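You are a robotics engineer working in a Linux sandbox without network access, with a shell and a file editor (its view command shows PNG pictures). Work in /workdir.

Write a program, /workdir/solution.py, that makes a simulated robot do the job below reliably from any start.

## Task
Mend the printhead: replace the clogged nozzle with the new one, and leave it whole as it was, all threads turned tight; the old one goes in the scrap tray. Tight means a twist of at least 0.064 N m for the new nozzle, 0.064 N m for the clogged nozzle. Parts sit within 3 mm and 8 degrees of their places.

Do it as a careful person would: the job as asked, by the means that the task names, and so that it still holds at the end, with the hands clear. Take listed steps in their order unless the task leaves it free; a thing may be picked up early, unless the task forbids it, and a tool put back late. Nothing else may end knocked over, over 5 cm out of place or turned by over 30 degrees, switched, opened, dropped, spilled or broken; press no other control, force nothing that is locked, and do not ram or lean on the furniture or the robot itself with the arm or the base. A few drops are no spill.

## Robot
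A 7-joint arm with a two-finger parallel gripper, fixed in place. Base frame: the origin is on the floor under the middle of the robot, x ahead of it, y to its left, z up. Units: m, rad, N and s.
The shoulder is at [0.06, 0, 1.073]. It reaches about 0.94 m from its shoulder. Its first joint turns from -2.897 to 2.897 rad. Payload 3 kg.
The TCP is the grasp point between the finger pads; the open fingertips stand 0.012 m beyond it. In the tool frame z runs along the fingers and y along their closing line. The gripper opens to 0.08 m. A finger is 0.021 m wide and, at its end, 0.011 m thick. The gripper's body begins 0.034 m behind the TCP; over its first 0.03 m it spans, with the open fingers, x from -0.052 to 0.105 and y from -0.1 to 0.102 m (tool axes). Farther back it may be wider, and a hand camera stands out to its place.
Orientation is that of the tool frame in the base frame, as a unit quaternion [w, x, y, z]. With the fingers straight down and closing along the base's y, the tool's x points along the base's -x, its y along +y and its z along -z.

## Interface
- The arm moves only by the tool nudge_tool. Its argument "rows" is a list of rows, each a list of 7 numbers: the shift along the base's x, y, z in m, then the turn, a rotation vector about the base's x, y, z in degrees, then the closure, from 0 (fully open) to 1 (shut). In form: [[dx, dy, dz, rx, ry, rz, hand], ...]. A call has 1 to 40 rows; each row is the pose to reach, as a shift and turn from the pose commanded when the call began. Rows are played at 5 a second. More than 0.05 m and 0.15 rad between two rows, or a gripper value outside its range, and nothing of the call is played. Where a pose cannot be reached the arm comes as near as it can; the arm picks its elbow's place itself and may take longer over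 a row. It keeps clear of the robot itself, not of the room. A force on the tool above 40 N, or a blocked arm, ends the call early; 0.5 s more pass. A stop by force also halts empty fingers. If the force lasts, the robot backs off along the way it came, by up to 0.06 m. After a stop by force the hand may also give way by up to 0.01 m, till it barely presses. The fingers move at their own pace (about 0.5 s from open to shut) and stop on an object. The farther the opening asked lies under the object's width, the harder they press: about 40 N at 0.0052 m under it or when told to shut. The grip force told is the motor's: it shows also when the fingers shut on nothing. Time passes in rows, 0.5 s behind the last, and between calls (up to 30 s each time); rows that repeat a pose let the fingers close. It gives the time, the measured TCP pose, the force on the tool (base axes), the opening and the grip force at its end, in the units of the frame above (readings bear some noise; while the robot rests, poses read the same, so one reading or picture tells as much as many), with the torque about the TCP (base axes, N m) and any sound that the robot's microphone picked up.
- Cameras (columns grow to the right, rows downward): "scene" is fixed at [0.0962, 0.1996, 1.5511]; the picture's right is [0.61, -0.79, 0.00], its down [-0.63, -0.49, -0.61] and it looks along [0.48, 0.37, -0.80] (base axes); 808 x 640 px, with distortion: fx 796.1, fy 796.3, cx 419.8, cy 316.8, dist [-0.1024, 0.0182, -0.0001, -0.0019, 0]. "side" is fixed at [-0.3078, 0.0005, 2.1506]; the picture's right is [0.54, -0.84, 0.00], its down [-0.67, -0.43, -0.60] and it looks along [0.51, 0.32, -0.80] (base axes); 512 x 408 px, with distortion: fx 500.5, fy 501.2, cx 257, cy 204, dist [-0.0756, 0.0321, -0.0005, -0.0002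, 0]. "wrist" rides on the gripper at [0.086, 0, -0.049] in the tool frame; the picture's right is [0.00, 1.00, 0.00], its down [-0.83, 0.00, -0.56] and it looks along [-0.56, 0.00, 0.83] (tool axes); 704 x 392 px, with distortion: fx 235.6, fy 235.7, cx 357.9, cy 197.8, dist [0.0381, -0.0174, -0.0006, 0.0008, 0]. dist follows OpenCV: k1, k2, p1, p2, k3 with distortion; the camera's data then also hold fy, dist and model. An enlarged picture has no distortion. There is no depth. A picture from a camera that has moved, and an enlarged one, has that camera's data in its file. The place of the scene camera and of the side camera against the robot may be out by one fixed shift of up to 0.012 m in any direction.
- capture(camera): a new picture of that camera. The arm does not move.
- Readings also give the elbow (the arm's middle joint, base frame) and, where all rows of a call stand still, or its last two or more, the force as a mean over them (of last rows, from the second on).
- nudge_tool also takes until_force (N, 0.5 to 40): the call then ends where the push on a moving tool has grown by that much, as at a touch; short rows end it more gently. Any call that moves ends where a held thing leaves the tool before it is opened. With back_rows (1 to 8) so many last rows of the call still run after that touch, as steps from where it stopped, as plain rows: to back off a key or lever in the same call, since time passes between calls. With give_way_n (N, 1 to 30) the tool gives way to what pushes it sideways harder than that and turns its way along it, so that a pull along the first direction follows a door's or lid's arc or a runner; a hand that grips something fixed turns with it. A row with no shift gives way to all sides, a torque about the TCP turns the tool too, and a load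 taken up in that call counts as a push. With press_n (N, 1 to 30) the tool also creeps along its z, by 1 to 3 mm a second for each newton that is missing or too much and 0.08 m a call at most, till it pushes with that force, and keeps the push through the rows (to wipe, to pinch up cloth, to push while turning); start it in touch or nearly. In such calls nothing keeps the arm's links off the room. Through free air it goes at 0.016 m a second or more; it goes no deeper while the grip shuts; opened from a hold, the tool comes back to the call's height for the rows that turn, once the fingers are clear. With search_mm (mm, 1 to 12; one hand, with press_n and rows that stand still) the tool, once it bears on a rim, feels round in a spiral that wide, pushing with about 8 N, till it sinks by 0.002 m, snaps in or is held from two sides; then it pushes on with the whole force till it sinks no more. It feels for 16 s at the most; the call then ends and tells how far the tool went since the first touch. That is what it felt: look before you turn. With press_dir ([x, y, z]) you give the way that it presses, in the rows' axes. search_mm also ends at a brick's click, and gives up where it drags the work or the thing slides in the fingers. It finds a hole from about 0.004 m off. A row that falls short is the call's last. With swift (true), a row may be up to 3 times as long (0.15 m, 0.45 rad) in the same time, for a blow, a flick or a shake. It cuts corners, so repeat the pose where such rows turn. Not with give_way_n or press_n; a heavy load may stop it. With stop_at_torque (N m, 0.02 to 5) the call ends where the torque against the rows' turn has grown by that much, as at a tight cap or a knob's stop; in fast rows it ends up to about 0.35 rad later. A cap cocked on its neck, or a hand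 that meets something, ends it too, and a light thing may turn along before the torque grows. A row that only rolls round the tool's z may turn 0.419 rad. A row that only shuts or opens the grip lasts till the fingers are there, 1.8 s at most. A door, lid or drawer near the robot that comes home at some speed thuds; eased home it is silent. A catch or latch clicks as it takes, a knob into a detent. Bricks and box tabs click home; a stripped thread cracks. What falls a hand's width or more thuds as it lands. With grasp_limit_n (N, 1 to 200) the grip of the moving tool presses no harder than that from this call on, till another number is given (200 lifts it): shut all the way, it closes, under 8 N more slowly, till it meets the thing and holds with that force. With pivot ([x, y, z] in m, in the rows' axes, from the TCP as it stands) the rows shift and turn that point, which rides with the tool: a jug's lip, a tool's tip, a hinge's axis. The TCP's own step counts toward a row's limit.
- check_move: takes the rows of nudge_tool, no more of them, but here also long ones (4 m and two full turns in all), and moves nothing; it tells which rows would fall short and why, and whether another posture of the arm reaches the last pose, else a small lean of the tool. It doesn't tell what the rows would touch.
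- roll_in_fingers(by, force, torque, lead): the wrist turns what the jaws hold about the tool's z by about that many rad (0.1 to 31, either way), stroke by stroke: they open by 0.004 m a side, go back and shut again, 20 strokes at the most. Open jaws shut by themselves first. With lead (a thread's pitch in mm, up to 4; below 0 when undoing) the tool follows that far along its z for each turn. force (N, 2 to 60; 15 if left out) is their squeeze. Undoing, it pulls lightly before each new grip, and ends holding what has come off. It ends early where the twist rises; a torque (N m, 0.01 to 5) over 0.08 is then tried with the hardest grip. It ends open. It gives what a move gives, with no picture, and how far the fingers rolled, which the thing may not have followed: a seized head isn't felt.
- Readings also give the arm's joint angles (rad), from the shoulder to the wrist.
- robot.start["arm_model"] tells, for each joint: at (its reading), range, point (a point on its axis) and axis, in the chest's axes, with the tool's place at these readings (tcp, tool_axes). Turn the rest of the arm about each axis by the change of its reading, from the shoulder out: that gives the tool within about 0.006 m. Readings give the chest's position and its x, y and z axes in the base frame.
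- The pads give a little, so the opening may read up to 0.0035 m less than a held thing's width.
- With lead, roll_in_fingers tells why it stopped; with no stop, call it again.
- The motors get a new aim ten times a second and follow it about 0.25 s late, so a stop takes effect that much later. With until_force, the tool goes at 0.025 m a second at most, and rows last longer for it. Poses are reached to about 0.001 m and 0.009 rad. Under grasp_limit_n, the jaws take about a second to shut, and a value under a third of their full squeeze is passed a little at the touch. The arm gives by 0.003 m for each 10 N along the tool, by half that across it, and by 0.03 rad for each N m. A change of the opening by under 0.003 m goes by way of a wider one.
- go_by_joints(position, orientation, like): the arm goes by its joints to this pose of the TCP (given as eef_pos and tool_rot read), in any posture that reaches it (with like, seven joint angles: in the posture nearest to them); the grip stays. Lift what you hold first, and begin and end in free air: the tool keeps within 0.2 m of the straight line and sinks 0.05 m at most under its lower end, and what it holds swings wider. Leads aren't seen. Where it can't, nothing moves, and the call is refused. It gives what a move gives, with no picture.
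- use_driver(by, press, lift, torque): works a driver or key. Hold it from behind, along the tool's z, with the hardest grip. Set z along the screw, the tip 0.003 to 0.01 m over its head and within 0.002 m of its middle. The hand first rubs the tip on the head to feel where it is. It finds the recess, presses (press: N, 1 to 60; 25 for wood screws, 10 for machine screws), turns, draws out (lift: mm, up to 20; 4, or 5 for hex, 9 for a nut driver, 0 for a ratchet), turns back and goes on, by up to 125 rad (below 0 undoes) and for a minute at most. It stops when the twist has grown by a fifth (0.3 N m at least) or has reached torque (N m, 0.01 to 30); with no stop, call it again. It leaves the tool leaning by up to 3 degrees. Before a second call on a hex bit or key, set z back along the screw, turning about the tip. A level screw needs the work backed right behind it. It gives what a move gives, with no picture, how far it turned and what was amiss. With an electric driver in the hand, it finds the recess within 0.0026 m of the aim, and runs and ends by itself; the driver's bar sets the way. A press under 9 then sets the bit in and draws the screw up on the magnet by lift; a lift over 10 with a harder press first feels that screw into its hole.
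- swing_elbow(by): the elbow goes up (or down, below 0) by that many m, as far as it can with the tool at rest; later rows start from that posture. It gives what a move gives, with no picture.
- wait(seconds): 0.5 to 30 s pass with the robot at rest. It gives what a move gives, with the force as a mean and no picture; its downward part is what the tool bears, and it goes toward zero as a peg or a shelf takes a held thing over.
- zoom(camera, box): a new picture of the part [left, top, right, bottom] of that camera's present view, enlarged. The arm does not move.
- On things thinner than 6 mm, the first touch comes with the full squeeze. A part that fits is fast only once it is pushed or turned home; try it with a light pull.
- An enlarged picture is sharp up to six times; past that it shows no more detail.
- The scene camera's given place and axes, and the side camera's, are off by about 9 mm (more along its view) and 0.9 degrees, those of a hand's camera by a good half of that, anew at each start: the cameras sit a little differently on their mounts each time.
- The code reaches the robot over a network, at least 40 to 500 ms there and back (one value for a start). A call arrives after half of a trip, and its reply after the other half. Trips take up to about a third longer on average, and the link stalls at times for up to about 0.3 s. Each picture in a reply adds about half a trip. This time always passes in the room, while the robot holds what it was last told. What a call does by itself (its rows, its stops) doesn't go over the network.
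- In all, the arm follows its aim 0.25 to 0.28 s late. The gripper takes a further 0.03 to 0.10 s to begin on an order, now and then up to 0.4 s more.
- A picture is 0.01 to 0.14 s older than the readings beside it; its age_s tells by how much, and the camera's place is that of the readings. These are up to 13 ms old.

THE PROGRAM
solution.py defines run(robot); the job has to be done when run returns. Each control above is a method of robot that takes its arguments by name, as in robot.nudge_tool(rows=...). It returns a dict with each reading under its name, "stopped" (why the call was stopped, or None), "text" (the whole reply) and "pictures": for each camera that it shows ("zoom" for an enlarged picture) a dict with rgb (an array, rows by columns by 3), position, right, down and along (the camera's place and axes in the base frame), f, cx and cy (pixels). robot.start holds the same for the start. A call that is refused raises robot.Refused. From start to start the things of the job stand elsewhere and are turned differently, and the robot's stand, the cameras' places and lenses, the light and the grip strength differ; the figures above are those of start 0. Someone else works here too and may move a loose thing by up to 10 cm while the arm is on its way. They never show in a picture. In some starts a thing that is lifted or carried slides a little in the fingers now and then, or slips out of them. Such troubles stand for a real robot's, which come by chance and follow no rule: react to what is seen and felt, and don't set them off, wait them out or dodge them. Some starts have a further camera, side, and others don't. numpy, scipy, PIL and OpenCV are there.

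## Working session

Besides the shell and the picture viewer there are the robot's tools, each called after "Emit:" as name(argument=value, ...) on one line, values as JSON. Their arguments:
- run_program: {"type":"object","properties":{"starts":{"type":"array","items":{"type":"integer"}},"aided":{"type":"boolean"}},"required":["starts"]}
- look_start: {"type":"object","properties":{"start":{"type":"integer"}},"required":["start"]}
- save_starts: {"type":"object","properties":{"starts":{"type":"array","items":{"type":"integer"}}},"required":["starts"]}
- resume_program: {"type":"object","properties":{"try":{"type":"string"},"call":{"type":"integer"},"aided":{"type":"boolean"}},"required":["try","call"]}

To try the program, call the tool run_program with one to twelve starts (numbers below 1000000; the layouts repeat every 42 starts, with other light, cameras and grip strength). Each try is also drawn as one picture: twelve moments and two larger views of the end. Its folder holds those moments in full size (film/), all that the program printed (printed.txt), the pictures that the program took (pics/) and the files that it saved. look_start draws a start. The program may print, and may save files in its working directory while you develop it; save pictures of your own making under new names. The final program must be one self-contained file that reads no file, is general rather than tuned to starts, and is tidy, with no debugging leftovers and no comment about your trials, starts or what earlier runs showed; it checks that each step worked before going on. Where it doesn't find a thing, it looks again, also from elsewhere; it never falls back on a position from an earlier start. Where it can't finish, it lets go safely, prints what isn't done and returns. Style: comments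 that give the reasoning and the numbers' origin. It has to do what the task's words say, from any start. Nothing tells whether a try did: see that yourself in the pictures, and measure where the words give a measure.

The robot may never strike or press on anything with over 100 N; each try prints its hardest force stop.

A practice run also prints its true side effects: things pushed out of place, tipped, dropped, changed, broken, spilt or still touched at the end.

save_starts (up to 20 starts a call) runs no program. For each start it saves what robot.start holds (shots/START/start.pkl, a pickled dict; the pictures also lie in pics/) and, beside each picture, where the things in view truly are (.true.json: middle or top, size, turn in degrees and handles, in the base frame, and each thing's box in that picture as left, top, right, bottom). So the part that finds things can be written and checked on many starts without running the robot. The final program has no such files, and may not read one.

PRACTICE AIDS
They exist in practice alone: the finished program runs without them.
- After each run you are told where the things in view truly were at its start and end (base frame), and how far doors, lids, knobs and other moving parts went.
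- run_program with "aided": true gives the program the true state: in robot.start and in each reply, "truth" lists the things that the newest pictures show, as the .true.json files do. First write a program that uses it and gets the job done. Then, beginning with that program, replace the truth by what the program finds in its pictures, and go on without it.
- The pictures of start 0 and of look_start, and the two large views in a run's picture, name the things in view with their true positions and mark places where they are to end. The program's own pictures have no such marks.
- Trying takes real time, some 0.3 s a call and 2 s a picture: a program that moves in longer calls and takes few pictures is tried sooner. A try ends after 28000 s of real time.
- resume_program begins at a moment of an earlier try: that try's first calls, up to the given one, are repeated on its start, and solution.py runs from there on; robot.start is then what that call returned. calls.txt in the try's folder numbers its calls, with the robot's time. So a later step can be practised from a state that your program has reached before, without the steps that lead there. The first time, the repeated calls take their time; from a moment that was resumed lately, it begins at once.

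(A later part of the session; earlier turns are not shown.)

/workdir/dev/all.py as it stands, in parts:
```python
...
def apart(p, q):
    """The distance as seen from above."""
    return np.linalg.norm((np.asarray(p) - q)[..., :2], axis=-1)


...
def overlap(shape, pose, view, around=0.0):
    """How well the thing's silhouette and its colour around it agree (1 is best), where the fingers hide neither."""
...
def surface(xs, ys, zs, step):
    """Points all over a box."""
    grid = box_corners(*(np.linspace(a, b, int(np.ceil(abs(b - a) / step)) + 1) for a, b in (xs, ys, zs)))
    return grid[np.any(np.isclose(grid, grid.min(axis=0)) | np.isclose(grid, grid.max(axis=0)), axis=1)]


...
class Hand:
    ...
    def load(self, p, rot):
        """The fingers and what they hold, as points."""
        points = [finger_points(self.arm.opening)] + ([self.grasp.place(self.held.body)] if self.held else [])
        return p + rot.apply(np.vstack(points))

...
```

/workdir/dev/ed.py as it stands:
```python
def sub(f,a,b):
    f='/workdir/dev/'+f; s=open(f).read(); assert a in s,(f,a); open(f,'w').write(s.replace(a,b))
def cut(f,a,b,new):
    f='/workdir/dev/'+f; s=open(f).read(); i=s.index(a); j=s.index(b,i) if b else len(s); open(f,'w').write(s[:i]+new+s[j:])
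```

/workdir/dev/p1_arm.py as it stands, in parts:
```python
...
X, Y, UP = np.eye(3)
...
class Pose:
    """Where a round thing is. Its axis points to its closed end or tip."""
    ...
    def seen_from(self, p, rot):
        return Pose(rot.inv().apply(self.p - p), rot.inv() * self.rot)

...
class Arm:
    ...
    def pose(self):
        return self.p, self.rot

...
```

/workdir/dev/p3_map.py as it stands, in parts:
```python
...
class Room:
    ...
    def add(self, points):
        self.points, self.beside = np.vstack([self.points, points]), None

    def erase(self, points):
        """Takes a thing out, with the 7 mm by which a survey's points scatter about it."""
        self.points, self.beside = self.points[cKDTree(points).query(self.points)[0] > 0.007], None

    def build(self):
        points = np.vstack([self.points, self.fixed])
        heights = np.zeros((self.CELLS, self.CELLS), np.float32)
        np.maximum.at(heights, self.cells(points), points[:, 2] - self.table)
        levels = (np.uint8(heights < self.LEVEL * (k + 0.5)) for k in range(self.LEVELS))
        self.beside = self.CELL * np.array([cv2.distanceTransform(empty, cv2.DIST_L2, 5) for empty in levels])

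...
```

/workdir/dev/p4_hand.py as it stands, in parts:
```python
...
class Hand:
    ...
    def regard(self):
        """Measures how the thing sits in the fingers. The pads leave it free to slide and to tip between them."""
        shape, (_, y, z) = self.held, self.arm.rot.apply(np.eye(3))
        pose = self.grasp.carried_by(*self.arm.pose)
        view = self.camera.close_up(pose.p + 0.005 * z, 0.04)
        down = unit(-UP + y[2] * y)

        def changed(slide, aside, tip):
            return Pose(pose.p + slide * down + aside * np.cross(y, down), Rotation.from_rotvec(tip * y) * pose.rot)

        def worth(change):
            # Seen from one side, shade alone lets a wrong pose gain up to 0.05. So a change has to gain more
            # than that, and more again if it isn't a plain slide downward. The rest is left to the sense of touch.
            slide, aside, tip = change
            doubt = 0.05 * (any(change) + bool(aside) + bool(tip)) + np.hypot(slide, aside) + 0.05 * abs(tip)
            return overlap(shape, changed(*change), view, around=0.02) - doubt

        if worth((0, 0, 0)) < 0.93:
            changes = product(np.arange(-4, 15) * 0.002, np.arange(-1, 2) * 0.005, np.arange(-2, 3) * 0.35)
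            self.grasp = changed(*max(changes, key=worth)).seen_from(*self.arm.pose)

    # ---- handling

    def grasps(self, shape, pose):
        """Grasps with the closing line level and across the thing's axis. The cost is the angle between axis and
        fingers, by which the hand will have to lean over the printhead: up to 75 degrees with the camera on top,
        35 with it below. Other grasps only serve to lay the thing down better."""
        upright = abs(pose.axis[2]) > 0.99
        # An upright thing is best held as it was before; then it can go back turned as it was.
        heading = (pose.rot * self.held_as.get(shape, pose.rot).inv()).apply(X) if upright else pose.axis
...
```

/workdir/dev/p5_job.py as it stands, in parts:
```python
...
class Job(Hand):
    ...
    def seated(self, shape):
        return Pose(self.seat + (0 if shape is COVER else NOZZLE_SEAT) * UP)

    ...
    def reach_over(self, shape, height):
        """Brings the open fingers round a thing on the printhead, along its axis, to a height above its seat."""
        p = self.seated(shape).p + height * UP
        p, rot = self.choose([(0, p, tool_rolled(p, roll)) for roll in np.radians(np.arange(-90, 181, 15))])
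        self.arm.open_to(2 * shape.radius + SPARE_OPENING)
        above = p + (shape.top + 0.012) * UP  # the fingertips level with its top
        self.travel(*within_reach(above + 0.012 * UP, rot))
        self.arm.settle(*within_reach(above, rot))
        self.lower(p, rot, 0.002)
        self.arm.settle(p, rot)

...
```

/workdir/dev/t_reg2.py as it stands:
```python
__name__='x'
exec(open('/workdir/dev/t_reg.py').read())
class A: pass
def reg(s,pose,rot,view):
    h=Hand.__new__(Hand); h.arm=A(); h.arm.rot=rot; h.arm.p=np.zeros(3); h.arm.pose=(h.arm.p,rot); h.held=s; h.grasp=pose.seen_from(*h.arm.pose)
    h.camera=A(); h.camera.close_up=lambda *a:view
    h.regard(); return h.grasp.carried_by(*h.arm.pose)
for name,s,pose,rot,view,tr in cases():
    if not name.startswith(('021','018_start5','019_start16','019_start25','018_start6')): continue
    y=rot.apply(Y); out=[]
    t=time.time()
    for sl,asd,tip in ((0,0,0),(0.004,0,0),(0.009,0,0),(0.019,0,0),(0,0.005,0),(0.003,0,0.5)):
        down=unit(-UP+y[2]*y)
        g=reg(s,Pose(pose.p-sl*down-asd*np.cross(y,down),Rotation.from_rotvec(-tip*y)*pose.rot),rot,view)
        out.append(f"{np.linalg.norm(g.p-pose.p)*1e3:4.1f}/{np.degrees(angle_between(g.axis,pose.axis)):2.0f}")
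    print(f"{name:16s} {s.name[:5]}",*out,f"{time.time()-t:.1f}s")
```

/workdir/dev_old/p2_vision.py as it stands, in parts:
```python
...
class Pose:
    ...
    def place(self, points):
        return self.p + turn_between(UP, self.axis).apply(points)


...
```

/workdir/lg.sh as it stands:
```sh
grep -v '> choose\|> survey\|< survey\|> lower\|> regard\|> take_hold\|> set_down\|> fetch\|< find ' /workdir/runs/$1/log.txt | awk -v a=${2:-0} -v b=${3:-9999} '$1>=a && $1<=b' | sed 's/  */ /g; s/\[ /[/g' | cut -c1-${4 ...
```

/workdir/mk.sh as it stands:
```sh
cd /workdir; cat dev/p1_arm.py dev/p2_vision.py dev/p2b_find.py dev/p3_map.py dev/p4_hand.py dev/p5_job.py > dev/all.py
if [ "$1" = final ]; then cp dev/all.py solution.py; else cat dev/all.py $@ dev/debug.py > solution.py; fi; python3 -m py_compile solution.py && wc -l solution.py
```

View /workdir/c.png

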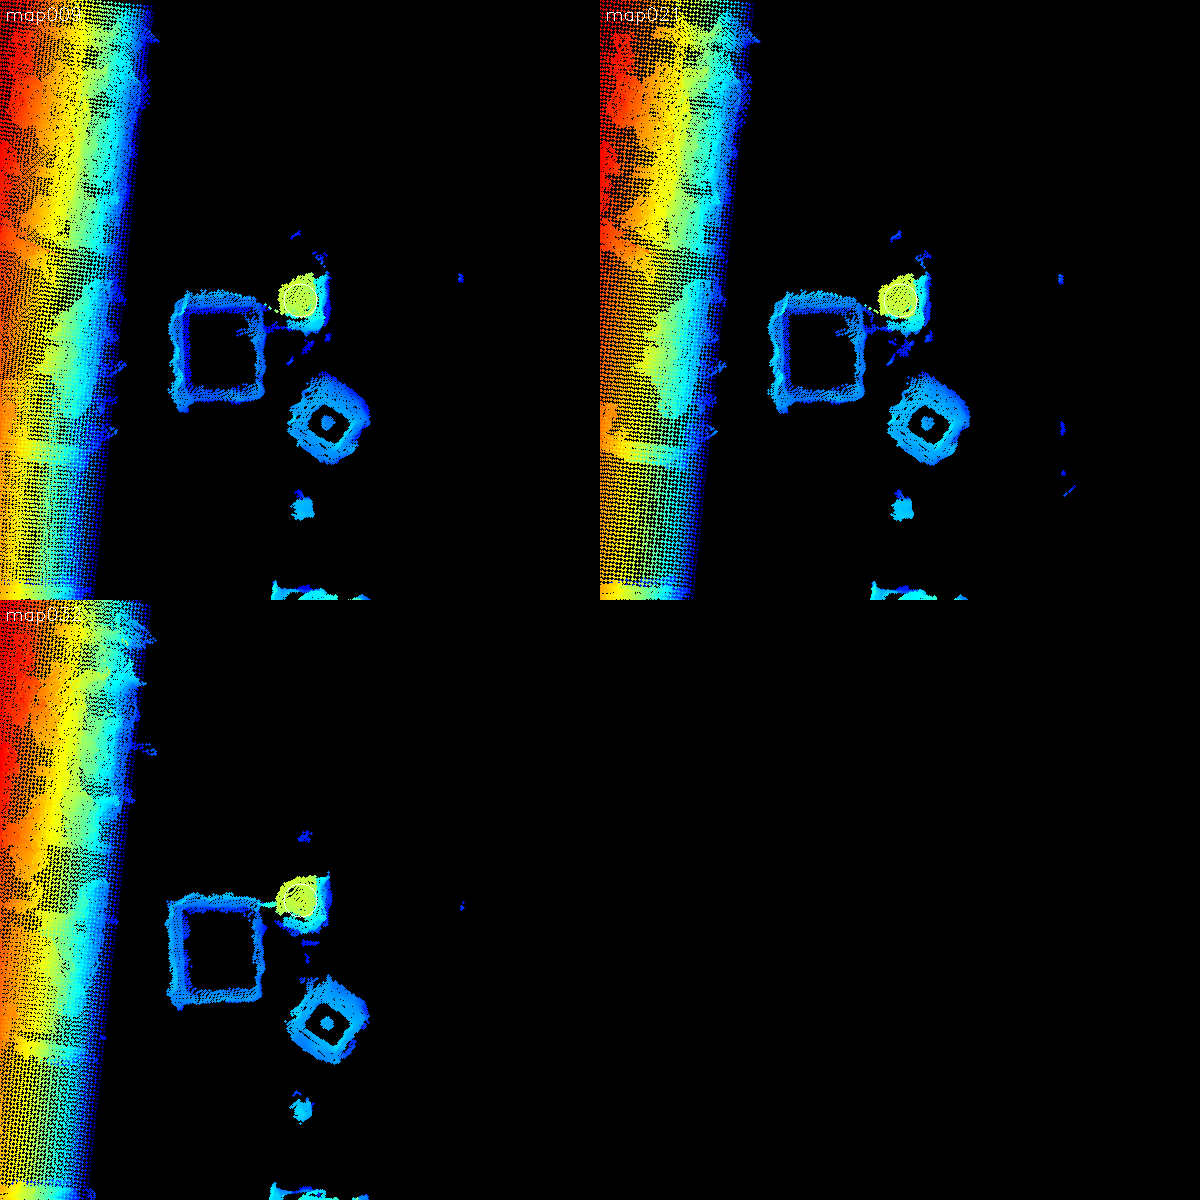

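```bash
cd /workdir && python3 - <<'E'
import numpy as np,glob
for f in sorted(glob.glob('runs/02*/map021.npz'))+sorted(glob.glob('runs/01[89]*/map021.npz')):
    d=np.load(f); p=d['points']; s=d['middle']; near=p[np.hypot(*(p[:,:2]-s[:2]).T)<0.03]
    h=np.sort(near[:,2]-s[2]-0.0193)[::-1]*1e3
    print(f.split('/')[1],np.round(h[[0,5,20,50]],1), (h>3).sum())
E
```

```text
021_start14 [8.2 6.5 1.3 0.5] 14
021_start15 [6.3 6.1 5.1 2.5] 47
022_start11 [13.4  9.6  5.5  2.2] 38
022_start12 [6.7 4.5 3.1 0.3] 21
022_start4 [8.4 7.1 4.4 2.3] 34
022_start7 [10.2  6.7  4.8  3.3] 62
022_start8 [ 0.9  0.3 -0.6 -1.1] 0
022_start9 [ 5.9  5.2  3.3 -0.5] 22
018_start1 [ 5.5  4.2  2.1 -0.4] 12
018_start10 [ 3.   1.9  0.4 -1.1] 1
018_start2 [9.6 7.1 4.  1.9] 31
018_start3 [11.   9.4  6.9  2.5] 44
018_start5 [5.3 3.6 2.  0.1] 8
018_start6 [6.9 5.5 3.5 0.6] 22
019_start14 [3.7 1.4 0.7 0. ] 1
019_start15 [6.4 5.9 5.  2.2] 43
019_start16 [9.2 8.5 6.7 2.2] 46
019_start19 [7.4 5.1 3.4 0.5] 26
019_start25 [9.2 6.6 4.3 1.9] 38
```

```bash
cd /workdir && python3 - <<'E'
exec(open('dev/ed.py').read())
cut('p3_map.py','    def erase(self, points):','    def build(self):','''    def erase(self, points):
        """Takes a thing out, with a survey's scatter about it: 7 mm, and twice that along the view from above."""
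        thing = cKDTree(np.vstack([points, points + 0.008 * UP]))
        self.points, self.beside = self.points[thing.query(self.points)[0] > 0.007], None

''')
sub('p5_job.py','''        p = self.seated(shape).p + height * UP
        p, rot = self.choose''','''        p, body = self.seated(shape).p + height * UP, self.last[shape].place(shape.body)
        self.room.erase(body)
        self.room.add(body)  # its true shape in place of the survey's scattered points
        p, rot = self.choose''')
E
sh mk.sh; grep -n "rings(np.linspace" dev/p2_vision.py; sh lg.sh 022_start4 72 125 200 | grep -v "fit \|truth" | head -60
```

```text
1555 solution.py
124:        self.body = np.vstack([rings(np.linspace(part[0], part[-1], 6), 16) for part in parts + plain])
 72 203 < choose ([358.9 495.2 775. ], z[-0.34 -0.37 -0.87]x[-0.59 -0.63 0.5 ])
 73 214 ~ clogged nozzle [0.58, 0.557, 0.85] -> [0.352, 0.487, 0.814] tilt 29
 74 214 grasp P([-4. 0. 14.8] ax[0.001 0.011 -1. ]) tilt 0.1 world P([356. 490.9 816.8] ax[0.332 0.376 0.865]) ([0.352, 0.487, 0.814], 'tilt', 29, 'yaw', 178.0)
 76 218 ~ clogged nozzle [0.352, 0.487, 0.814] -> [0.352, 0.488, 0.763] tilt 33
 76 218 . nudge {'until_force': 2.5} -> [0.3589, 0.4954, 0.7797] F [0.7, 0.0, 0.4] op 0.0143 | stopped in row 11: the force on the tool changed by as much 
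 77 219 ~ clogged nozzle [0.352, 0.488, 0.763] -> [0.367, 0.504, 0.752] tilt 90
 78 221 < scrap_old False
 78 221 > scrap_old
 78 221 > locate clogged nozzle
 78 221 > find clogged nozzle
 88 233 > inspect clogged nozzle [370.8 507. 749.9]
 94 252 < inspect P([370.7 508.2 752.8] ax[0.669 0.743 0.01 ])
 94 252 < locate P([370.7 508.2 752.8] ax[0.669 0.743 0.01 ])
 95 252 < scrap_old True
 95 252 > fit_new
 95 252 > locate new nozzle
 95 252 > find new nozzle
105 266 > inspect new nozzle [526.3 474.3 766.1]
111 286 < inspect P([525.8 475.3 766.6] ax[0. 0. 1.])
111 286 < locate P([525.8 475.3 766.6] ax[0. 0. 1.])
111 286 > pick new nozzle P([525.8 475.3 766.6] ax[0. 0. 1.])
112 286 < choose ([525.8 475.3 771.6], z[0. 0. -1.]x[-0.87 -0.5 0. ])
120 300 . nudge {'until_force': 3.5} -> [0.5254, 0.4746, 0.7706] F [-0.4, -0.3, 0.2] op 0.0334 | 
124 306 . nudge {'grasp_limit_n': 25} -> [0.5259, 0.4752, 0.7717] F [-0.2, -0.5, 0.0] op 0.0146 | 
124 306 grasp P([0. 0. 5.1] ax[0.002 0.001 -1. ]) tilt 0.1 world P([525.9 475.2 766.6] ax[0. 0. 1.]) ([0.526, 0.475, 0.761], 'tilt', 0, 'yaw', -116.0)
125 308 ~ new nozzle [0.526, 0.475, 0.761] -> [0.526, 0.475, 0.81] tilt 0
```

Emit:
run_program(starts=[13,17,18,20,21,22], aided=true)

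```text
start 13: the program ran to its end; ended at 477 s after 186 calls; force stops 0; side effects: none; picture: runs/023_start13/film.png
truly, at the start (base frame, m): new nozzle middle [0.548, 0.614, 0.76], turned -167.0 degrees; heater cover middle [0.43, 0.606, 0.818], turned 0.0 degrees; clogged nozzle middle [0.43, 0.606, 0.821], turned 0.0 degrees; scrap tray top [0.288, 0.669, 0.744], turned -18.0 degrees; nozzle block middle [0.281, 0.546, 0.753], turned -8.0 degrees; ring finger tip middle [0.064, 0.598, 0.852], turned to 0.0 degrees (shut 0.0, open 95.0); long finger link middle [0.117, 0.574, 0.795], turned to 85.0 degrees (shut 0.0, open 95.0); long finger tip middle [0.119, 0.549, 0.777], turned to 85.0 degrees (shut 0.0, open 95.0); printed long finger middle [0.117, 0.597, 0.78], turned 0.0 degrees; ring finger link middle [0.068, 0.598, 0.814], turned to 0.0 degrees (shut 0.0, open 95.0); scrap tray middle [0.288, 0.669, 0.751], turned -18.0 degrees
truly, at the end (base frame, m): new nozzle middle [0.43, 0.606, 0.821], turned -77.0 degrees; heater cover middle [0.43, 0.606, 0.818], turned 0.0 degrees; clogged nozzle middle [0.288, 0.671, 0.752], turned -33.0 degrees; scrap tray top [0.288, 0.67, 0.744], turned -18.0 degrees; nozzle block middle [0.281, 0.546, 0.753], turned -8.0 degrees; long finger link middle [0.117, 0.574, 0.795], turned to 85.0 degrees (shut 0.0, open 95.0); long finger tip middle [0.119, 0.549, 0.777], turned to 85.0 degrees (shut 0.0, open 95.0); ring finger tip middle [0.064, 0.598, 0.852], turned to 0.0 degrees (shut 0.0, open 95.0); scrap tray middle [0.288, 0.67, 0.751], turned -18.0 degrees; printed long finger middle [0.117, 0.597, 0.78], turned 0.0 degrees; ring finger link middle [0.068, 0.598, 0.814], turned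 to 0.0 degrees (shut 0.0, open 95.0); printed ring finger middle [0.071, 0.598, 0.78], turned 0.0 degrees; thumb tip middle [0.025, 0.598, 0.82], turned to 0.0 degrees (shut 0.0, open 95.0); index finger tip middle [-0.009, 0.598, 0.85], turned to 0.0 degrees (shut 0.0, open 95.0); printed thumb middle [0.025, 0.598, 0.78], turned 0.0 degrees
truly, parts that move: ring finger tip turns from 0 (shut) to 95 (open) degrees: 0 at the start, 0 to 0 on the way, 0 at the end; long finger link turns from 0 (shut) to 95 (open) degrees: 85 at the start, 85 to 85 on the way, 85 at the end; long finger tip turns from 0 (shut) to 95 (open) degrees: 85 at the start, 85 to 85 on the way, 85 at the end; ring finger link turns from 0 (shut) to 95 (open) degrees: 0 at the start, 0 to 0 on the way, 0 at the end; thumb tip turns from 0 (shut) to 95 (open) degrees: 0 at the start, 0 to 0 on the way, 0 at the end; index finger tip turns from 0 (shut) to 95 (open) degrees: 0 at the start, 0 to 0 on the way, 0 at the end; index finger link turns from 0 (shut) to 95 (open) degrees: 0 at the start, 0 to 0 on the way, 0 at the end
The printhead is mended.

start 17: the program ran to its end; ended at 525 s after 182 calls; force stops 0; side effects: none; picture: runs/023_start17/film.png
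truly, at the start (base frame, m): new nozzle middle [0.365, 0.642, 0.76], turned 132.0 degrees; heater cover middle [0.48, 0.606, 0.818], turned 0.0 degrees; scrap tray top [0.343, 0.714, 0.744], turned 4.0 degrees
truly, at the end (base frame, m): new nozzle middle [0.48, 0.606, 0.821], turned 88.0 degrees; heater cover middle [0.48, 0.606, 0.818], turned 0.0 degrees; clogged nozzle middle [0.34, 0.713, 0.752], turned -38.0 degrees; scrap tray top [0.343, 0.715, 0.744], turned 4.0 degrees; nozzle block middle [0.318, 0.574, 0.753], turned -11.0 degrees; long finger link middle [0.167, 0.574, 0.795], turned to 85.0 degrees (shut 0.0, open 95.0); long finger tip middle [0.169, 0.549, 0.777], turned to 85.0 degrees (shut 0.0, open 95.0); ring finger tip middle [0.114, 0.598, 0.852], turned to 0.0 degrees (shut 0.0, open 95.0); printed long finger middle [0.167, 0.597, 0.78], turned 0.0 degrees; ring finger link middle [0.119, 0.598, 0.814], turned to 0.0 degrees (shut 0.0, open 95.0); scrap tray middle [0.343, 0.715, 0.751], turned 4.0 degrees; printed ring finger middle [0.121, 0.598, 0.78], turned 0.0 degrees; thumb tip middle [0.075, 0.598, 0.82], turned to 0.0 degrees (shut 0.0, open 95.0); index finger tip middle [0.041, 0.598, 0.85], turned to 0.0 degrees (shut 0.0, open 95.0); printed thumb middle [0.075, 0.598, 0.78], turned 0.0 degrees; index finger link middle [0.033, 0.598, 0.814], turned to 0.0 degrees (shut 0.0, open 95.0)
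truly, parts that move: long finger link turns from 0 (shut) to 95 (open) degrees: 85 at the start, 85 to 85 on the way, 85 at the end; ring finger tip turns from 0 (shut) to 95 (open) degrees: 0 at the start, 0 to 0 on the way, 0 at the end; long finger tip turns from 0 (shut) to 95 (open) degrees: 85 at the start, 85 to 85 on the way, 85 at the end; ring finger link turns from 0 (shut) to 95 (open) degrees: 0 at the start, 0 to 0 on the way, 0 at the end; thumb tip turns from 0 (shut) to 95 (open) degrees: 0 at the start, 0 to 0 on the way, 0 at the end; index finger tip turns from 0 (shut) to 95 (open) degrees: 0 at the start, 0 to 0 on the way, 0 at the end; index finger link turns from 0 (shut) to 95 (open) degrees: 0 at the start, 0 to 0 on the way, 0 at the end
The printhead is mended.

start 18: the program ran to its end; ended at 570 s after 224 calls; force stops 0; side effects: none; picture: runs/023_start18/film.png
truly, at the start (base frame, m): new nozzle middle [0.53, 0.024, 0.76], turned 11.0 degrees; heater cover middle [0.733, -0.017, 0.818], turned -45.0 degrees; scrap tray top [0.825, 0.014, 0.744], turned -50.0 degrees; index finger tip middle [0.416, 0.288, 0.85], turned to 0.0 degrees (shut 0.0, open 95.0); index finger link middle [0.411, 0.293, 0.814], turned to 0.0 degrees (shut 0.0, open 95.0); ring finger tip middle [0.468, 0.236, 0.852], turned to 0.0 degrees (shut 0.0, open 95.0); thumb tip middle [0.441, 0.264, 0.82], turned to 0.0 degrees (shut 0.0, open 95.0); little finger link middle [0.362, 0.316, 0.795], turned to 85.0 degrees (shut 0.0, open 95.0); printed little finger middle [0.375, 0.328, 0.78], turned -45.0 degrees; printed index finger middle [0.408, 0.296, 0.78], turned -45.0 degrees; little finger tip middle [0.35, 0.302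, 0.782], turned to 85.0 degrees (shut 0.0, open 95.0); ring finger link middle [0.471, 0.233, 0.814], turned to 0.0 degrees (shut 0.0, open 95.0); printed robot hand middle [0.288, 0.47, 0.818], turned -45.0 degrees; printed thumb middle [0.441, 0.264, 0.78], turned -45.0 degrees; printed ring finger middle [0.473, 0.231, 0.78], turned -45.0 degrees; finger holder middle [0.446, 0.269, 0.758], turned -45.0 degrees
truly, at the end (base frame, m): new nozzle middle [0.733, -0.017, 0.821], turned -78.0 degrees; heater cover middle [0.733, -0.017, 0.818], turned -35.0 degrees; clogged nozzle middle [0.83, 0.021, 0.752], turned 160.0 degrees; scrap tray top [0.825, 0.015, 0.744], turned -50.0 degrees; long finger link middle [0.489, 0.182, 0.795], turned to 85.0 degrees (shut 0.0, open 95.0); ring finger tip middle [0.468, 0.236, 0.852], turned to 0.0 degrees (shut 0.0, open 95.0); long finger tip middle [0.472, 0.163, 0.777], turned to 85.0 degrees (shut 0.0, open 95.0); printed long finger middle [0.505, 0.198, 0.78], turned -45.0 degrees; ring finger link middle [0.471, 0.233, 0.814], turned to 0.0 degrees (shut 0.0, open 95.0); nozzle block middle [0.664, 0.173, 0.753], turned -40.0 degrees; printed ring finger middle [0.473, 0.231, 0.78], turned -45.0 degrees; thumb tip middle [0.441, 0.264, 0.82], turned to 0.0 degrees (shut 0.0, open 95.0); index finger tip middle [0.416, 0.288, 0.85], turned to 0.0 degrees (shut 0.0, open 95.0); scrap tray middle [0.825, 0.015, 0.751], turned -50.0 degrees; printed thumb middle [0.441, 0.264, 0.78], turned -45.0 degrees; index finger link middle [0.411, 0.293, 0.814], turned to 0.0 degrees (shut 0.0, open 95.0)
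truly, parts that move: index finger tip turns from 0 (shut) to 95 (open) degrees: 0 at the start, 0 to 0 on the way, 0 at the end; index finger link turns from 0 (shut) to 95 (open) degrees: 0 at the start, 0 to 0 on the way, 0 at the end; ring finger tip turns from 0 (shut) to 95 (open) degrees: 0 at the start, 0 to 0 on the way, 0 at the end; thumb tip turns from 0 (shut) to 95 (open) degrees: 0 at the start, 0 to 0 on the way, 0 at the end; little finger link turns from 0 (shut) to 95 (open) degrees: 85 at the start, 85 to 85 on the way, 85 at the end; little finger tip turns from 0 (shut) to 95 (open) degrees: 85 at the start, 85 to 85 on the way, 85 at the end; ring finger link turns from 0 (shut) to 95 (open) degrees: 0 at the start, 0 to 0 on the way, 0 at the end; long finger link turns from 0 (shut) to 95 (open) degrees: 85 at the start, 85 to 85 on the way, 85 at the end
Trying again: the cover is not in the fingers.
Trying again: the cover is no longer where it was seen.
The printhead is mended.

start 20: the program ran to its end; ended at 495 s after 193 calls; force stops 0; side effects: none; picture: runs/023_start20/film.png
truly, at the start (base frame, m): new nozzle middle [0.357, 0.579, 0.76], turned -25.0 degrees; heater cover middle [0.53, 0.556, 0.818], turned 0.0 degrees; clogged nozzle middle [0.53, 0.556, 0.821], turned 0.0 degrees; scrap tray top [0.538, 0.455, 0.744], turned -139.0 degrees; ring finger tip middle [0.164, 0.548, 0.852], turned to 0.0 degrees (shut 0.0, open 95.0); long finger link middle [0.217, 0.524, 0.795], turned to 85.0 degrees (shut 0.0, open 95.0); long finger tip middle [0.219, 0.499, 0.777], turned to 85.0 degrees (shut 0.0, open 95.0); ring finger link middle [0.169, 0.548, 0.814], turned to 0.0 degrees (shut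 0.0, open 95.0); printed long finger middle [0.217, 0.547, 0.78], turned 0.0 degrees; index finger tip middle [0.091, 0.548, 0.85], turned to 0.0 degrees (shut 0.0, open 95.0); thumb tip middle [0.125, 0.548, 0.82], turned to 0.0 degrees (shut 0.0, open 95.0); printed ring finger middle [0.171, 0.548, 0.78], turned 0.0 degrees; index finger link middle [0.083, 0.548, 0.814], turned to 0.0 degrees (shut 0.0, open 95.0); printed thumb middle [0.125, 0.548, 0.78], turned 0.0 degrees; nozzle block middle [0.382, 0.513, 0.753], turned -25.0 degrees; printed index finger middle [0.079, 0.548, 0.78], turned 0.0 degrees
truly, at the end (base frame, m): new nozzle middle [0.53, 0.556, 0.821], turned -60.0 degrees; heater cover middle [0.53, 0.556, 0.818], turned -5.0 degrees; clogged nozzle middle [0.542, 0.452, 0.752], turned 43.0 degrees; scrap tray top [0.538, 0.455, 0.744], turned -139.0 degrees; nozzle block middle [0.382, 0.513, 0.753], turned -25.0 degrees; scrap tray middle [0.538, 0.455, 0.751], turned -139.0 degrees; long finger link middle [0.217, 0.524, 0.795], turned to 85.0 degrees (shut 0.0, open 95.0); ring finger tip middle [0.164, 0.548, 0.852], turned to 0.0 degrees (shut 0.0, open 95.0); long finger tip middle [0.219, 0.499, 0.777], turned to 85.0 degrees (shut 0.0, open 95.0); printed long finger middle [0.217, 0.547, 0.78], turned 0.0 degrees; ring finger link middle [0.169, 0.548, 0.814], turned to 0.0 degrees (shut 0.0, open 95.0); printed ring finger middle [0.171, 0.548, 0.78], turned 0.0 degrees; thumb tip middle [0.125, 0.548, 0.82], turned to 0.0 degrees (shut 0.0, open 95.0); index finger tip middle [0.091, 0.548, 0.85], turned to 0.0 degrees (shut 0.0, open 95.0); printed thumb middle [0.125, 0.548, 0.78], turned 0.0 degrees; index finger link middle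 [0.083, 0.548, 0.814], turned to 0.0 degrees (shut 0.0, open 95.0)
truly, parts that move: ring finger tip turns from 0 (shut) to 95 (open) degrees: 0 at the start, 0 to 0 on the way, 0 at the end; long finger link turns from 0 (shut) to 95 (open) degrees: 85 at the start, 85 to 85 on the way, 85 at the end; long finger tip turns from 0 (shut) to 95 (open) degrees: 85 at the start, 85 to 85 on the way, 85 at the end; ring finger link turns from 0 (shut) to 95 (open) degrees: 0 at the start, 0 to 0 on the way, 0 at the end; index finger tip turns from 0 (shut) to 95 (open) degrees: 0 at the start, 0 to 0 on the way, 0 at the end; thumb tip turns from 0 (shut) to 95 (open) degrees: 0 at the start, 0 to 0 on the way, 0 at the end; index finger link turns from 0 (shut) to 95 (open) degrees: 0 at the start, 0 to 0 on the way, 0 at the end
The printhead is mended.

start 21: the program ran to its end; ended at 519 s after 181 calls; force stops 0; side effects: none; picture: runs/023_start21/film.png
truly, at the start (base frame, m): new nozzle middle [0.254, 0.524, 0.76], turned 114.0 degrees; heater cover middle [0.43, 0.556, 0.818], turned 0.0 degrees; scrap tray top [0.298, 0.626, 0.744], turned -12.0 degrees; ring finger tip middle [0.064, 0.548, 0.852], turned to 0.0 degrees (shut 0.0, open 95.0); index finger tip middle [-0.009, 0.548, 0.85], turned to 0.0 degrees (shut 0.0, open 95.0); thumb tip middle [0.025, 0.548, 0.82], turned to 0.0 degrees (shut 0.0, open 95.0); ring finger link middle [0.068, 0.548, 0.814], turned to 0.0 degrees (shut 0.0, open 95.0); index finger link middle [-0.017, 0.548, 0.814], turned to 0.0 degrees (shut 0.0, open 95.0); long finger link middle [0.117, 0.524, 0.795], turned to 85.0 degrees (shut 0.0, open 95.0); little finger link middle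 [-0.067, 0.53, 0.795], turned to 85.0 degrees (shut 0.0, open 95.0); printed thumb middle [0.025, 0.548, 0.78], turned 0.0 degrees; printed ring finger middle [0.071, 0.548, 0.78], turned 0.0 degrees; printed index finger middle [-0.021, 0.548, 0.78], turned 0.0 degrees; little finger tip middle [-0.066, 0.511, 0.782], turned to 85.0 degrees (shut 0.0, open 95.0); printed long finger middle [0.117, 0.547, 0.78], turned 0.0 degrees; long finger tip middle [0.119, 0.499, 0.777], turned to 85.0 degrees (shut 0.0, open 95.0)
truly, at the end (base frame, m): new nozzle middle [0.43, 0.556, 0.821], turned 104.0 degrees; heater cover middle [0.43, 0.556, 0.818], turned 0.0 degrees; clogged nozzle middle [0.298, 0.626, 0.752], turned -14.0 degrees; scrap tray top [0.298, 0.626, 0.744], turned -12.0 degrees; nozzle block middle [0.317, 0.465, 0.753], turned 34.0 degrees; long finger link middle [0.117, 0.524, 0.795], turned to 85.0 degrees (shut 0.0, open 95.0); long finger tip middle [0.119, 0.499, 0.777], turned to 85.0 degrees (shut 0.0, open 95.0); ring finger tip middle [0.064, 0.548, 0.852], turned to 0.0 degrees (shut 0.0, open 95.0); scrap tray middle [0.298, 0.626, 0.751], turned -12.0 degrees; printed long finger middle [0.117, 0.547, 0.78], turned 0.0 degrees; ring finger link middle [0.068, 0.548, 0.814], turned to 0.0 degrees (shut 0.0, open 95.0); printed ring finger middle [0.071, 0.548, 0.78], turned 0.0 degrees; thumb tip middle [0.025, 0.548, 0.82], turned to 0.0 degrees (shut 0.0, open 95.0); index finger tip middle [-0.009, 0.548, 0.85], turned to 0.0 degrees (shut 0.0, open 95.0); printed thumb middle [0.025, 0.548, 0.78], turned 0.0 degrees; index finger link middle [-0.017, 0.548, 0.814], turned to 0.0 degrees (shut 0.0, open 95.0)
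truly, parts that move: ring finger tip turns from 0 (shut) to 95 (open) degrees: 0 at the start, 0 to 0 on the way, 0 at the end; index finger tip turns from 0 (shut) to 95 (open) degrees: 0 at the start, 0 to 0 on the way, 0 at the end; thumb tip turns from 0 (shut) to 95 (open) degrees: 0 at the start, 0 to 0 on the way, 0 at the end; ring finger link turns from 0 (shut) to 95 (open) degrees: 0 at the start, 0 to 0 on the way, 0 at the end; index finger link turns from 0 (shut) to 95 (open) degrees: 0 at the start, 0 to 0 on the way, 0 at the end; long finger link turns from 0 (shut) to 95 (open) degrees: 85 at the start, 85 to 85 on the way, 85 at the end; little finger link turns from 0 (shut) to 95 (open) degrees: 85 at the start, 85 to 85 on the way, 85 at the end; little finger tip turns from 0 (shut) to 95 (open) degrees: 85 at the start, 85 to 85 on the way, 85 at the end
The printhead is mended.

start 22: the program ran to its end; ended at 554 s after 239 calls; force stops 0; side effects: none; picture: runs/023_start22/film.png
truly, at the start (base frame, m): new nozzle middle [0.646, 0.44, 0.76], turned 149.0 degrees; heater cover middle [0.58, 0.506, 0.818], turned 0.0 degrees; scrap tray top [0.422, 0.54, 0.744], turned 76.0 degrees
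truly, at the end (base frame, m): new nozzle middle [0.58, 0.506, 0.821], turned 19.0 degrees; heater cover middle [0.58, 0.506, 0.818], turned -8.0 degrees; clogged nozzle middle [0.424, 0.541, 0.752], turned -104.0 degrees; scrap tray top [0.422, 0.54, 0.744], turned 76.0 degrees; nozzle block middle [0.483, 0.402, 0.753], turned -3.0 degrees; long finger link middle [0.267, 0.474, 0.795], turned to 85.0 degrees (shut 0.0, open 95.0); ring finger tip middle [0.214, 0.498, 0.852], turned to 0.0 degrees (shut 0.0, open 95.0); scrap tray middle [0.422, 0.54, 0.751], turned 76.0 degrees; long finger tip middle [0.269, 0.449, 0.777], turned to 85.0 degrees (shut 0.0, open 95.0); printed long finger middle [0.267, 0.497, 0.78], turned 0.0 degrees; ring finger link middle [0.218, 0.498, 0.814], turned to 0.0 degrees (shut 0.0, open 95.0); printed ring finger middle [0.221, 0.498, 0.78], turned 0.0 degrees; thumb tip middle [0.175, 0.498, 0.82], turned to 0.0 degrees (shut 0.0, open 95.0); index finger tip middle [0.141, 0.498, 0.85], turned to 0.0 degrees (shut 0.0, open 95.0); printed thumb middle [0.175, 0.498, 0.78], turned 0.0 degrees; index finger link middle [0.133, 0.498, 0.814], turned to 0.0 degrees (shut 0.0, open 95.0)
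truly, parts that move: ring finger tip turns from 0 (shut) to 95 (open) degrees: 0 at the start, 0 to 0 on the way, 0 at the end; long finger link turns from 0 (shut) to 95 (open) degrees: 85 at the start, 85 to 85 on the way, 85 at the end; long finger tip turns from 0 (shut) to 95 (open) degrees: 85 at the start, 85 to 85 on the way, 85 at the end; ring finger link turns from 0 (shut) to 95 (open) degrees: 0 at the start, 0 to 0 on the way, 0 at the end; thumb tip turns from 0 (shut) to 95 (open) degrees: 0 at the start, 0 to 0 on the way, 0 at the end; index finger tip turns from 0 (shut) to 95 (open) degrees: 0 at the start, 0 to 0 on the way, 0 at the end; index finger link turns from 0 (shut) to 95 (open) degrees: 0 at the start, 0 to 0 on the way, 0 at the end
Trying again: the hand has no room there.
Trying again: the new nozzle is not in the fingers.
The printhead is mended.
```

```bash
cd /workdir && grep "!\|~ heater\|thud" runs/023_start18/log.txt | sed 's/  */ /g' | cut -c1-170; echo; grep "!\|~ new\|thud" runs/023_start22/log.txt | sed 's/  */ /g' | cut -c1-170; echo; for r in 13 17 18 20 21 22; do grep "grasp" runs/023_start$r/log.txt | grep -v nudge | sed 's/  */ /g; s/\[ /[/g; s/-0\. /0. /g' | cut -d'w' -f1 | sed 's/ax\[[^]]*\]//g; s/grasp//g' | uniq -f2 | tr '\n' ';' ; echo; done; sh lg.sh 023_start22 95 200 170 | grep -v "fit \|truth\|~"
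```

```text
 33 63 ~ heater cover [0.733, -0.017, 0.818] -> [0.733, -0.018, 0.871] tilt 0
 36 67 ~ heater cover [0.733, -0.018, 0.871] -> [0.76, -0.156, 0.76] tilt 0
 36 67 . nudge {} -> [0.7614, -0.1659, 0.8177] F [-0.3, -0.6, 0.4] op 0.0 thud | stopped in row 10: the held thing left the tool; the command 
 36 67 ! park Setback('the cover is not in the fingers')
 36 67 ! take_cover_off Setback('the cover is not in the fingers')
172 476 ~ heater cover [0.76, -0.156, 0.76] -> [0.714, -0.132, 0.76] tilt 0
176 479 ! pick Setback('the cover is no longer where it was seen')
176 479 ! put_cover_on Setback('the cover is no longer where it was seen')
208 542 ~ heater cover [0.714, -0.132, 0.76] -> [0.715, -0.131, 0.811] tilt 0
211 544 ~ heater cover [0.715, -0.131, 0.811] -> [0.732, -0.018, 0.886] tilt 0
213 546 ~ heater cover [0.732, -0.017, 0.886] -> [0.734, -0.017, 0.865] tilt 0
216 553 ~ heater cover [0.733, -0.017, 0.864] -> [0.733, -0.017, 0.818] tilt 0

 21 38 ! choose NoRoom('the hand has no room there')
 21 38 ! reach_over NoRoom('the hand has no room there')
 21 38 ! take_cover_off NoRoom('the hand has no room there')
124 288 ~ new nozzle [0.646, 0.44, 0.761] -> [0.646, 0.44, 0.81] tilt 0
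127 292 ~ new nozzle [0.646, 0.44, 0.81] -> [0.613, 0.475, 0.768] tilt 0
127 292 ! mount Setback('the new nozzle is not in the fingers')
127 292 ! fit_new Setback('the new nozzle is not in the fingers')
164 347 ~ new nozzle [0.613, 0.475, 0.769] -> [0.612, 0.475, 0.818] tilt 1
167 352 ~ new nozzle [0.612, 0.475, 0.818] -> [0.58, 0.506, 0.863] tilt 0
169 353 ~ new nozzle [0.58, 0.506, 0.863] -> [0.58, 0.506, 0.842] tilt 1
172 361 ~ new nozzle [0.58, 0.506, 0.842] -> [0.58, 0.506, 0.824] tilt 0

 32 56  P([0.6 0. 0.3] ) tilt 0.3 ; 53 166  P([0. 0. 7.9] ) tilt -0.1 ;110 270  P([0.4 0. 4.7] ) tilt -0.4 ;169 452  P([0.6 0. -0.1] ) tilt 0.1 ;
 30 63  P([-0.3 0. 0.2] ) tilt -0.1 ; 50 176  P([0. 0. 7.9] ) tilt -0.3 ;107 299  P([0.5 0. 5.1] ) tilt 0.0 ;165 495  P([-0.7 0. -0.3] ) tilt -0.0 ;
 32 59  P([-0.5 0. 0. ] ) tilt -0.2 ; 67 196  P([0. 0. 8.] ) tilt 0.1 ; 70 200  P([-5. 0. 18.] ) tilt 0.1 ;123 303  P([0.3 0. 4.9] ) tilt -0.2 ;207 540  P([0. 0. -1.3] ) tilt -0.1 ;
 32 54  P([0.5 0. 0.5] ) tilt 0.1 ; 53 164  P([0. 0. 7.9] ) tilt -0.1 ; 61 182  P([-3. 0. 13.1] ) tilt -0.1 ;117 284  P([0.7 0. 5.2] ) tilt 0.1 ;119 286  P([0.7 0. 15.2] ) tilt 0.1 ;176 469  P([0.1 0. -0.2] ) tilt 0.2 ;
 30 54  P([0.9 0. -0.3] ) tilt -0.3 ; 51 198  P([0.3 0. 7.9] ) tilt -0.6 ;108 304  P([-0.2 0. 5.5] ) tilt -0.1 ;164 494  P([0.5 0. 0.2] ) tilt -0.1 ;
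 46 78  P([0. 0. -0.2] ) tilt 0.4 ; 48 82  P([0. 0. 9.8] ) tilt 0.4 ; 67 186  P([0. 0. 7.8] ) tilt 0.0 ;123 286  P([-0.1 0. 6. ] ) tilt 0.0 ;163 345  P([-0.7 0. 4.7] ) tilt -19.9 ;222 529  P([1.2 0. -0.1] ) tilt -0.1 ;
 95 237 < scrap_old True
 95 237 > fit_new
 95 237 > locate new nozzle
 95 237 > find new nozzle
105 249 > inspect new nozzle [645.3 438.2 765.4]
111 267 < inspect P([645.8 439.6 766.7] ax[0. 0. 1.])
111 267 < locate P([645.8 439.6 766.7] ax[0. 0. 1.])
111 267 > pick new nozzle P([645.8 439.6 766.7] ax[0. 0. 1.])
112 267 < choose ([645.8 439.6 771.7], z[0. 0. -1.]x[0.5 -0.87 0. ])
120 283 . nudge {'until_force': 3.5} -> [0.6454, 0.4394, 0.7709] F [-0.4, -0.1, 0.5] op 0.0335 | 
123 286 . nudge {'grasp_limit_n': 25} -> [0.6467, 0.44, 0.7727] F [-0.5, 0.3, 0.0] op 0.0147 | 
123 286 grasp P([-0.1 0. 6. ] ax[0. 0.004 -1. ]) tilt 0.0 world P([646.6 440.1 766.7] ax[0. 0. 1.]) ([0.646, 0.44, 0.761], 'tilt', 1, 'yaw', 149.0)
125 288 grasp P([-0.1 0. 6. ] ax[0. 0.004 -1. ]) tilt 0.0 world P([645.9 439.9 816.3] ax[0. 0. 1.]) ([0.646, 0.44, 0.81], 'tilt', 0, 'yaw', 149.0)
125 288 > mount
126 288 < choose ([579.8 505.6 834.2], z[-0. 0. -1.]x[-0.71 -0.71 0. ])
127 292 . nudge {} -> [0.5858, 0.5002, 0.8717] F [-0.8, 0.8, 0.6] op 0.0 | stopped in row 11: the held thing left the tool; the command 
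127 292 ! mount Setback('the new nozzle is not in the fingers')
127 292 ! fit_new Setback('the new nozzle is not in the fingers')
129 295 . nudge {'until_force': 15} -> [0.5862, 0.5001, 0.9108] F [0.5, 0.5, 0.8] op 0.0339 | 
129 295 > fit_new
129 295 > locate new nozzle
134 301 > find new nozzle
144 311 > inspect new nozzle [612.6 473.5 773.5]
150 327 < inspect P([612.4 474.8 774.6] ax[-0. 0. 1.])
150 327 < locate P([612.4 474.8 774.6] ax[-0. 0. 1.])
150 327 > pick new nozzle P([612.4 474.8 774.6] ax[-0. 0. 1.])
151 327 < choose ([613.6 473.5 779.3], z[-0.24 0.24 -0.94]x[0.66 -0.66 -0.34])
159 340 . nudge {'until_force': 3.5} -> [0.6133, 0.4738, 0.7796] F [-0.4, 0.3, 0.1] op 0.0334 | 
163 345 . nudge {'grasp_limit_n': 25} -> [0.6145, 0.4736, 0.7788] F [0.1, -1.1, 0.3] op 0.015 | 
163 345 grasp P([-0.7 0. 4.7] ax[-0.34 -0.002 -0.94 ]) tilt -19.9 world P([612.9 475.2 774.6] ax[-0. -0. 1.]) ([0.613, 0.475, 0.769], 'tilt', 0, 'yaw', 106.0)
165 347 grasp P([-0.7 0. 4.7] ax[-0.34 -0.002 -0.94 ]) tilt -19.9 world P([612.3 475.2 824.9] ax[0.008 0.003 1. ]) ([0.612, 0.475, 0.818], 'tilt', 1, 'yaw', 106.0)
165 347 > mount
166 347 < choose ([578.1 504.3 832.4], z[0.27 0.21 -0.94]x[-0.74 -0.59 -0.34])
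168 352 grasp P([-0.7 0. 4.7] ax[-0.34 -0.002 -0.94 ]) tilt -19.9 world P([580.1 505.3 870.4] ax[-0.009 0.003 1. ]) ([0.58, 0.506, 0.863], 'tilt', 0, 'yaw', 19.0)
172 361 . nudge {'press_n': 4, 'press_dir': [0, 0, -1], 'search_mm': 5} -> [0.578, 0.5045, 0.835] F [-0.8, 0.5, -0.8] op 0.0146 | stopped in row 3: it sank and bears agai
174 364 < fit_new False
174 364 > fit_new
174 364 > locate new nozzle
179 370 < locate P([580.1 505.9 829.8] ax[-0.006 -0.012 1. ])
179 370 > tighten 0.0036
179 370 > reach_over new nozzle 0.0106
180 370 < choose ([579.9 505.7 836.8], z[0. 0. -1.]x[-0.72 -0.7 0. ])
186 380 . nudge {'until_force': 3.5} -> [0.5804, 0.5057, 0.8373] F [-0.8, -0.3, -0.4] op 0.0339 | 
190 433 . roll_ {'by': 12.566370614359172, 'force': 25, 'lead': 1.0, 'torque': 0.12} -> [0.5792, 0.5052, 0.8348] F [0.4, 0.6, -0.6] op 0.0247 12.566 6 | [0.759, 0.84, 0.0
191 468 . roll_ {'by': 12.566370614359172, 'force': 25, 'lead': 1.0, 'torque': 0.12} -> [0.5799, 0.5059, 0.8345] F [0.6, 0.5, -0.3] op 0.0245 6.178 5 | the twist at the w
192 480 . roll_ {'by': 12.566370614359172, 'force': 25, 'lead': 1.0, 'torque': 0.12} -> [0.58, 0.5059, 0.8345] F [-0.3, 0.4, 0.5] op 0.0235 0.035 2 | the twist at the wri
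193 481 < tighten True
193 481 < fit_new True
193 481 > put_cover_on
193 481 > locate cover
193 481 > find cover
```

```bash
cd /workdir && for a in "18 70" "20 61" "20 119" "20 122" "22 48"; do set -- $a; grep "^ *$2 .*grasp" runs/023_start$1/log.txt | sed 's/  */ /g; s/\[ /[/g' | cut -c1-200; done; sh lg.sh 023_start20 50 66 170 | grep -v truth;  python3 - <<'E'
exec(open('/workdir/dev/all.py').read())
import glob
np.set_printoptions(suppress=True,precision=4,linewidth=180)
d=np.load('runs/023_start22/map021.npz'); s=d['middle']; p=np.load('runs/023_start22/room021.npy')
near=p[(apart(p,s)<0.12)&(p[:,2]>s[2]+0.021)]
print(len(near)); print(np.round((near-s)*1e3)[::max(1,len(near)//25)])
E
```

```text
 70 200 grasp P([-5. -0. 18.] ax[0.002 0.009 -1. ]) tilt 0.1 world P([726.8 -14.6 846.1] ax[-0.001 -0.003 1. ]) ([0.732, -0.017, 0.845], 'tilt', 1, 'yaw', -69.0)
 61 182 grasp P([-3. 0. 13.1] ax[-0.002 0.014 -1. ]) tilt -0.1 world P([535.8 460.3 816.1] ax[0.346 -0.368 0.863]) ([0.533, 0.463, 0.813], 'tilt', 28, 'yaw', 83.0)
119 286 grasp P([0.7 0. 15.2] ax[0.002 -0.003 -1. ]) tilt 0.1 world P([356.8 577.8 805.9] ax[0. 0. 1.]) ([0.357, 0.578, 0.8], 'tilt', 4, 'yaw', -30.0)
122 289 grasp P([0.7 0. 15.2] ax[0.002 -0.003 -1. ]) tilt 0.1 world P([530. 554.9 871.8] ax[-0. -0.002 1. ]) ([0.53, 0.555, 0.865], 'tilt', 4, 'yaw', -60.0)
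 48 82 grasp P([-0. -0. 9.8] ax[0.008 0.005 -1. ]) tilt 0.4 world P([580.3 505.1 862.1] ax[-0.011 -0.003 1. ]) ([0.58, 0.506, 0.863], 'tilt', 2, 'yaw', -8.0)
 51 146 . roll_ {'by': -18.84955592153876, 'force': 25, 'lead': -1.0} -> [0.5298, 0.555, 0.8378] F [-0.3, -0.4, -0.6] op 0.0245 -16.232 6 | [0.351, 0.998, 0.721, 1.388, -
 52 163 ~ clogged nozzle [0.53, 0.556, 0.823] -> [0.531, 0.556, 0.829] tilt 1
 52 163 . roll_ {'by': -18.84955592153876, 'force': 25, 'lead': -1.0} -> [0.5305, 0.5569, 0.8442] F [-1.0, 0.3, 0.5] op 0.0142 -3.142 2 | it has come off its thread and i
 52 163 > lift_off clogged nozzle P([530.5 556.9 836.2] ax[0. 0. 1.])
 53 164 . nudge {'grasp_limit_n': 25} -> [0.5305, 0.5569, 0.8441] F [0.8, -0.9, 0.1] op 0.0142 | 
 53 164 grasp P([0. -0. 7.9] ax[-0.002 0.014 -1. ]) tilt -0.1 world P([530.6 556.9 836.2] ax[0. 0. 1.]) ([0.531, 0.556, 0.829], 'tilt', 1, 'yaw', 33.0)
 54 166 ~ clogged nozzle [0.531, 0.556, 0.829] -> [0.531, 0.556, 0.85] tilt 1
 56 169 . swing {'by': 0.4} -> [0.5297, 0.557, 0.8642] F [0.0, -0.2, 0.0] op 0.0142 | row 1 [0.658, 0.824, 0.284, 1.401, -0.265, 0.96, -2.615]
 57 169 grasp P([0. 0. 7.9] ax[-0.002 0.014 -1. ]) tilt -0.1 world P([529.7 556.9 856.3] ax[0.003 -0.004 1. ]) ([0.529, 0.556, 0.849], 'tilt', 1, 'yaw', -19.0)
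 57 169 < unscrew True
 57 169 > scrap_old
 58 169 < choose ([537.2 458.1 775. ], z[-0.33 0.37 -0.87]x[-0.58 0.64 0.5 ])
 59 181 ~ clogged nozzle [0.529, 0.556, 0.849] -> [0.533, 0.464, 0.85] tilt 31
 60 182 ~ clogged nozzle [0.533, 0.464, 0.85] -> [0.533, 0.463, 0.812] tilt 28
 61 182 grasp P([-3. 0. 13.1] ax[-0.002 0.014 -1. ]) tilt -0.1 world P([535.8 460.3 816.1] ax[0.346 -0.368 0.863]) ([0.533, 0.463, 0.813], 'tilt', 28, 'yaw', 83.0)
 63 186 ~ clogged nozzle [0.533, 0.463, 0.813] -> [0.53, 0.465, 0.763] tilt 30
 63 186 . nudge {'until_force': 2.5} -> [0.5358, 0.4598, 0.7791] F [-0.5, 0.0, -1.1] op 0.0142 | stopped in row 11: the force on the tool changed by as much 
 64 187 ~ clogged nozzle [0.53, 0.465, 0.763] -> [0.542, 0.452, 0.752] tilt 90
 65 189 < scrap_old False
 65 189 > scrap_old
 65 189 > locate clogged nozzle
 65 189 > find clogged nozzle
25
[[-4. -8. 21.]
 [ 0. -1. 21.]
 [-1. -0. 21.]
 [ 3. -1. 21.]
 [ 1. -0. 22.]
 [ 0.  1. 22.]
 [-1.  2. 22.]
 [-1.  4. 21.]
 [ 4.  0. 22.]
 [ 3.  1. 23.]
 [ 1.  2. 23.]
 [ 0.  3. 23.]
 [-0.  5. 21.]
 [ 5.  1. 22.]
 [ 3.  1. 24.]
 [ 2.  3. 24.]
 [ 2.  4. 23.]
 [ 1.  6. 21.]
 [ 8.  3. 21.]
 [ 6.  4. 23.]
 [ 5.  5. 22.]
 [ 4.  7. 21.]
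 [22. -4. 22.]
 [13.  4. 34.]
 [12.  5. 34.]]
```

```bash
cd /workdir && python3 - <<'E'
exec(open('dev/ed.py').read())
cut('p5_job.py','''        p, body = self.seated(shape).p''','''        p, rot = self.choose''','''        # Close-ups have shown the thing, so whatever a survey has put in the air above it is false.
        self.room.erase(self.last[shape].place(surface((-0.02, 0.02), (-0.02, 0.02), shape.top + np.array([0.008, 0.02]), 0.005)))
        p = self.seated(shape).p + height * UP
''')
sub('p5_job.py','''        self.room.erase(self.last[shape].place(surface((-0.02, 0.02), (-0.02, 0.02), shape.top + np.array([0.008, 0.02]), 0.005)))
''','''        air = surface((-0.02, 0.02), (-0.02, 0.02), (shape.top + 0.008, shape.top + 0.02), 0.005)
        self.room.erase(self.last[shape].place(air))
''')
cut('p4_hand.py','        def changed(slide, aside, tip):','    # ---- handling','''        def changed(slide, tip):
            return Pose(pose.p + slide * down, Rotation.from_rotvec(tip * y) * pose.rot)

        def worth(change):
            # Seen from one side, shade alone lets a wrong pose gain up to 0.05. So a change has to gain more
            # than that, and more again if it isn't a plain slide. Smaller ones are left to the sense of touch.
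            slide, tip = change
            doubt = 0.05 * (any(change) + bool(tip)) + abs(slide) + 0.05 * abs(tip)
            return overlap(shape, changed(slide, tip), view, around=0.02) - doubt

        changes = product(np.arange(-4, 15) * 0.002, np.arange(-3, 4) * 0.25)
        self.grasp = changed(*max(changes, key=worth)).seen_from(*self.arm.pose)

''')
sub('p4_hand.py','''"""Measures how the thing sits in the fingers. The pads leave it free to slide and to tip between them."""''','''"""Measures how the thing sits in the fingers: its weight may have slid it down or tipped it."""''')
E
sh mk.sh; python3 dev/t_reg2.py | awk '{print $1,$2,$3,$4,$5,$6,$7,$8,$9,$10,$11,$12}' | grep -v " 0.0/ 0 [024].0/ 0 1.0/ 0 1.0/ 0"
```

```text
1555 solution.py
021_start14:54 clogg 0.0/ 0 4.0/ 0 3.0/ 0 3.0/ 0 7.8/ 0
021_start15:58 clogg 2.0/ 0 2.0/ 0 1.0/ 0 1.0/ 0 5.0/ 0
```

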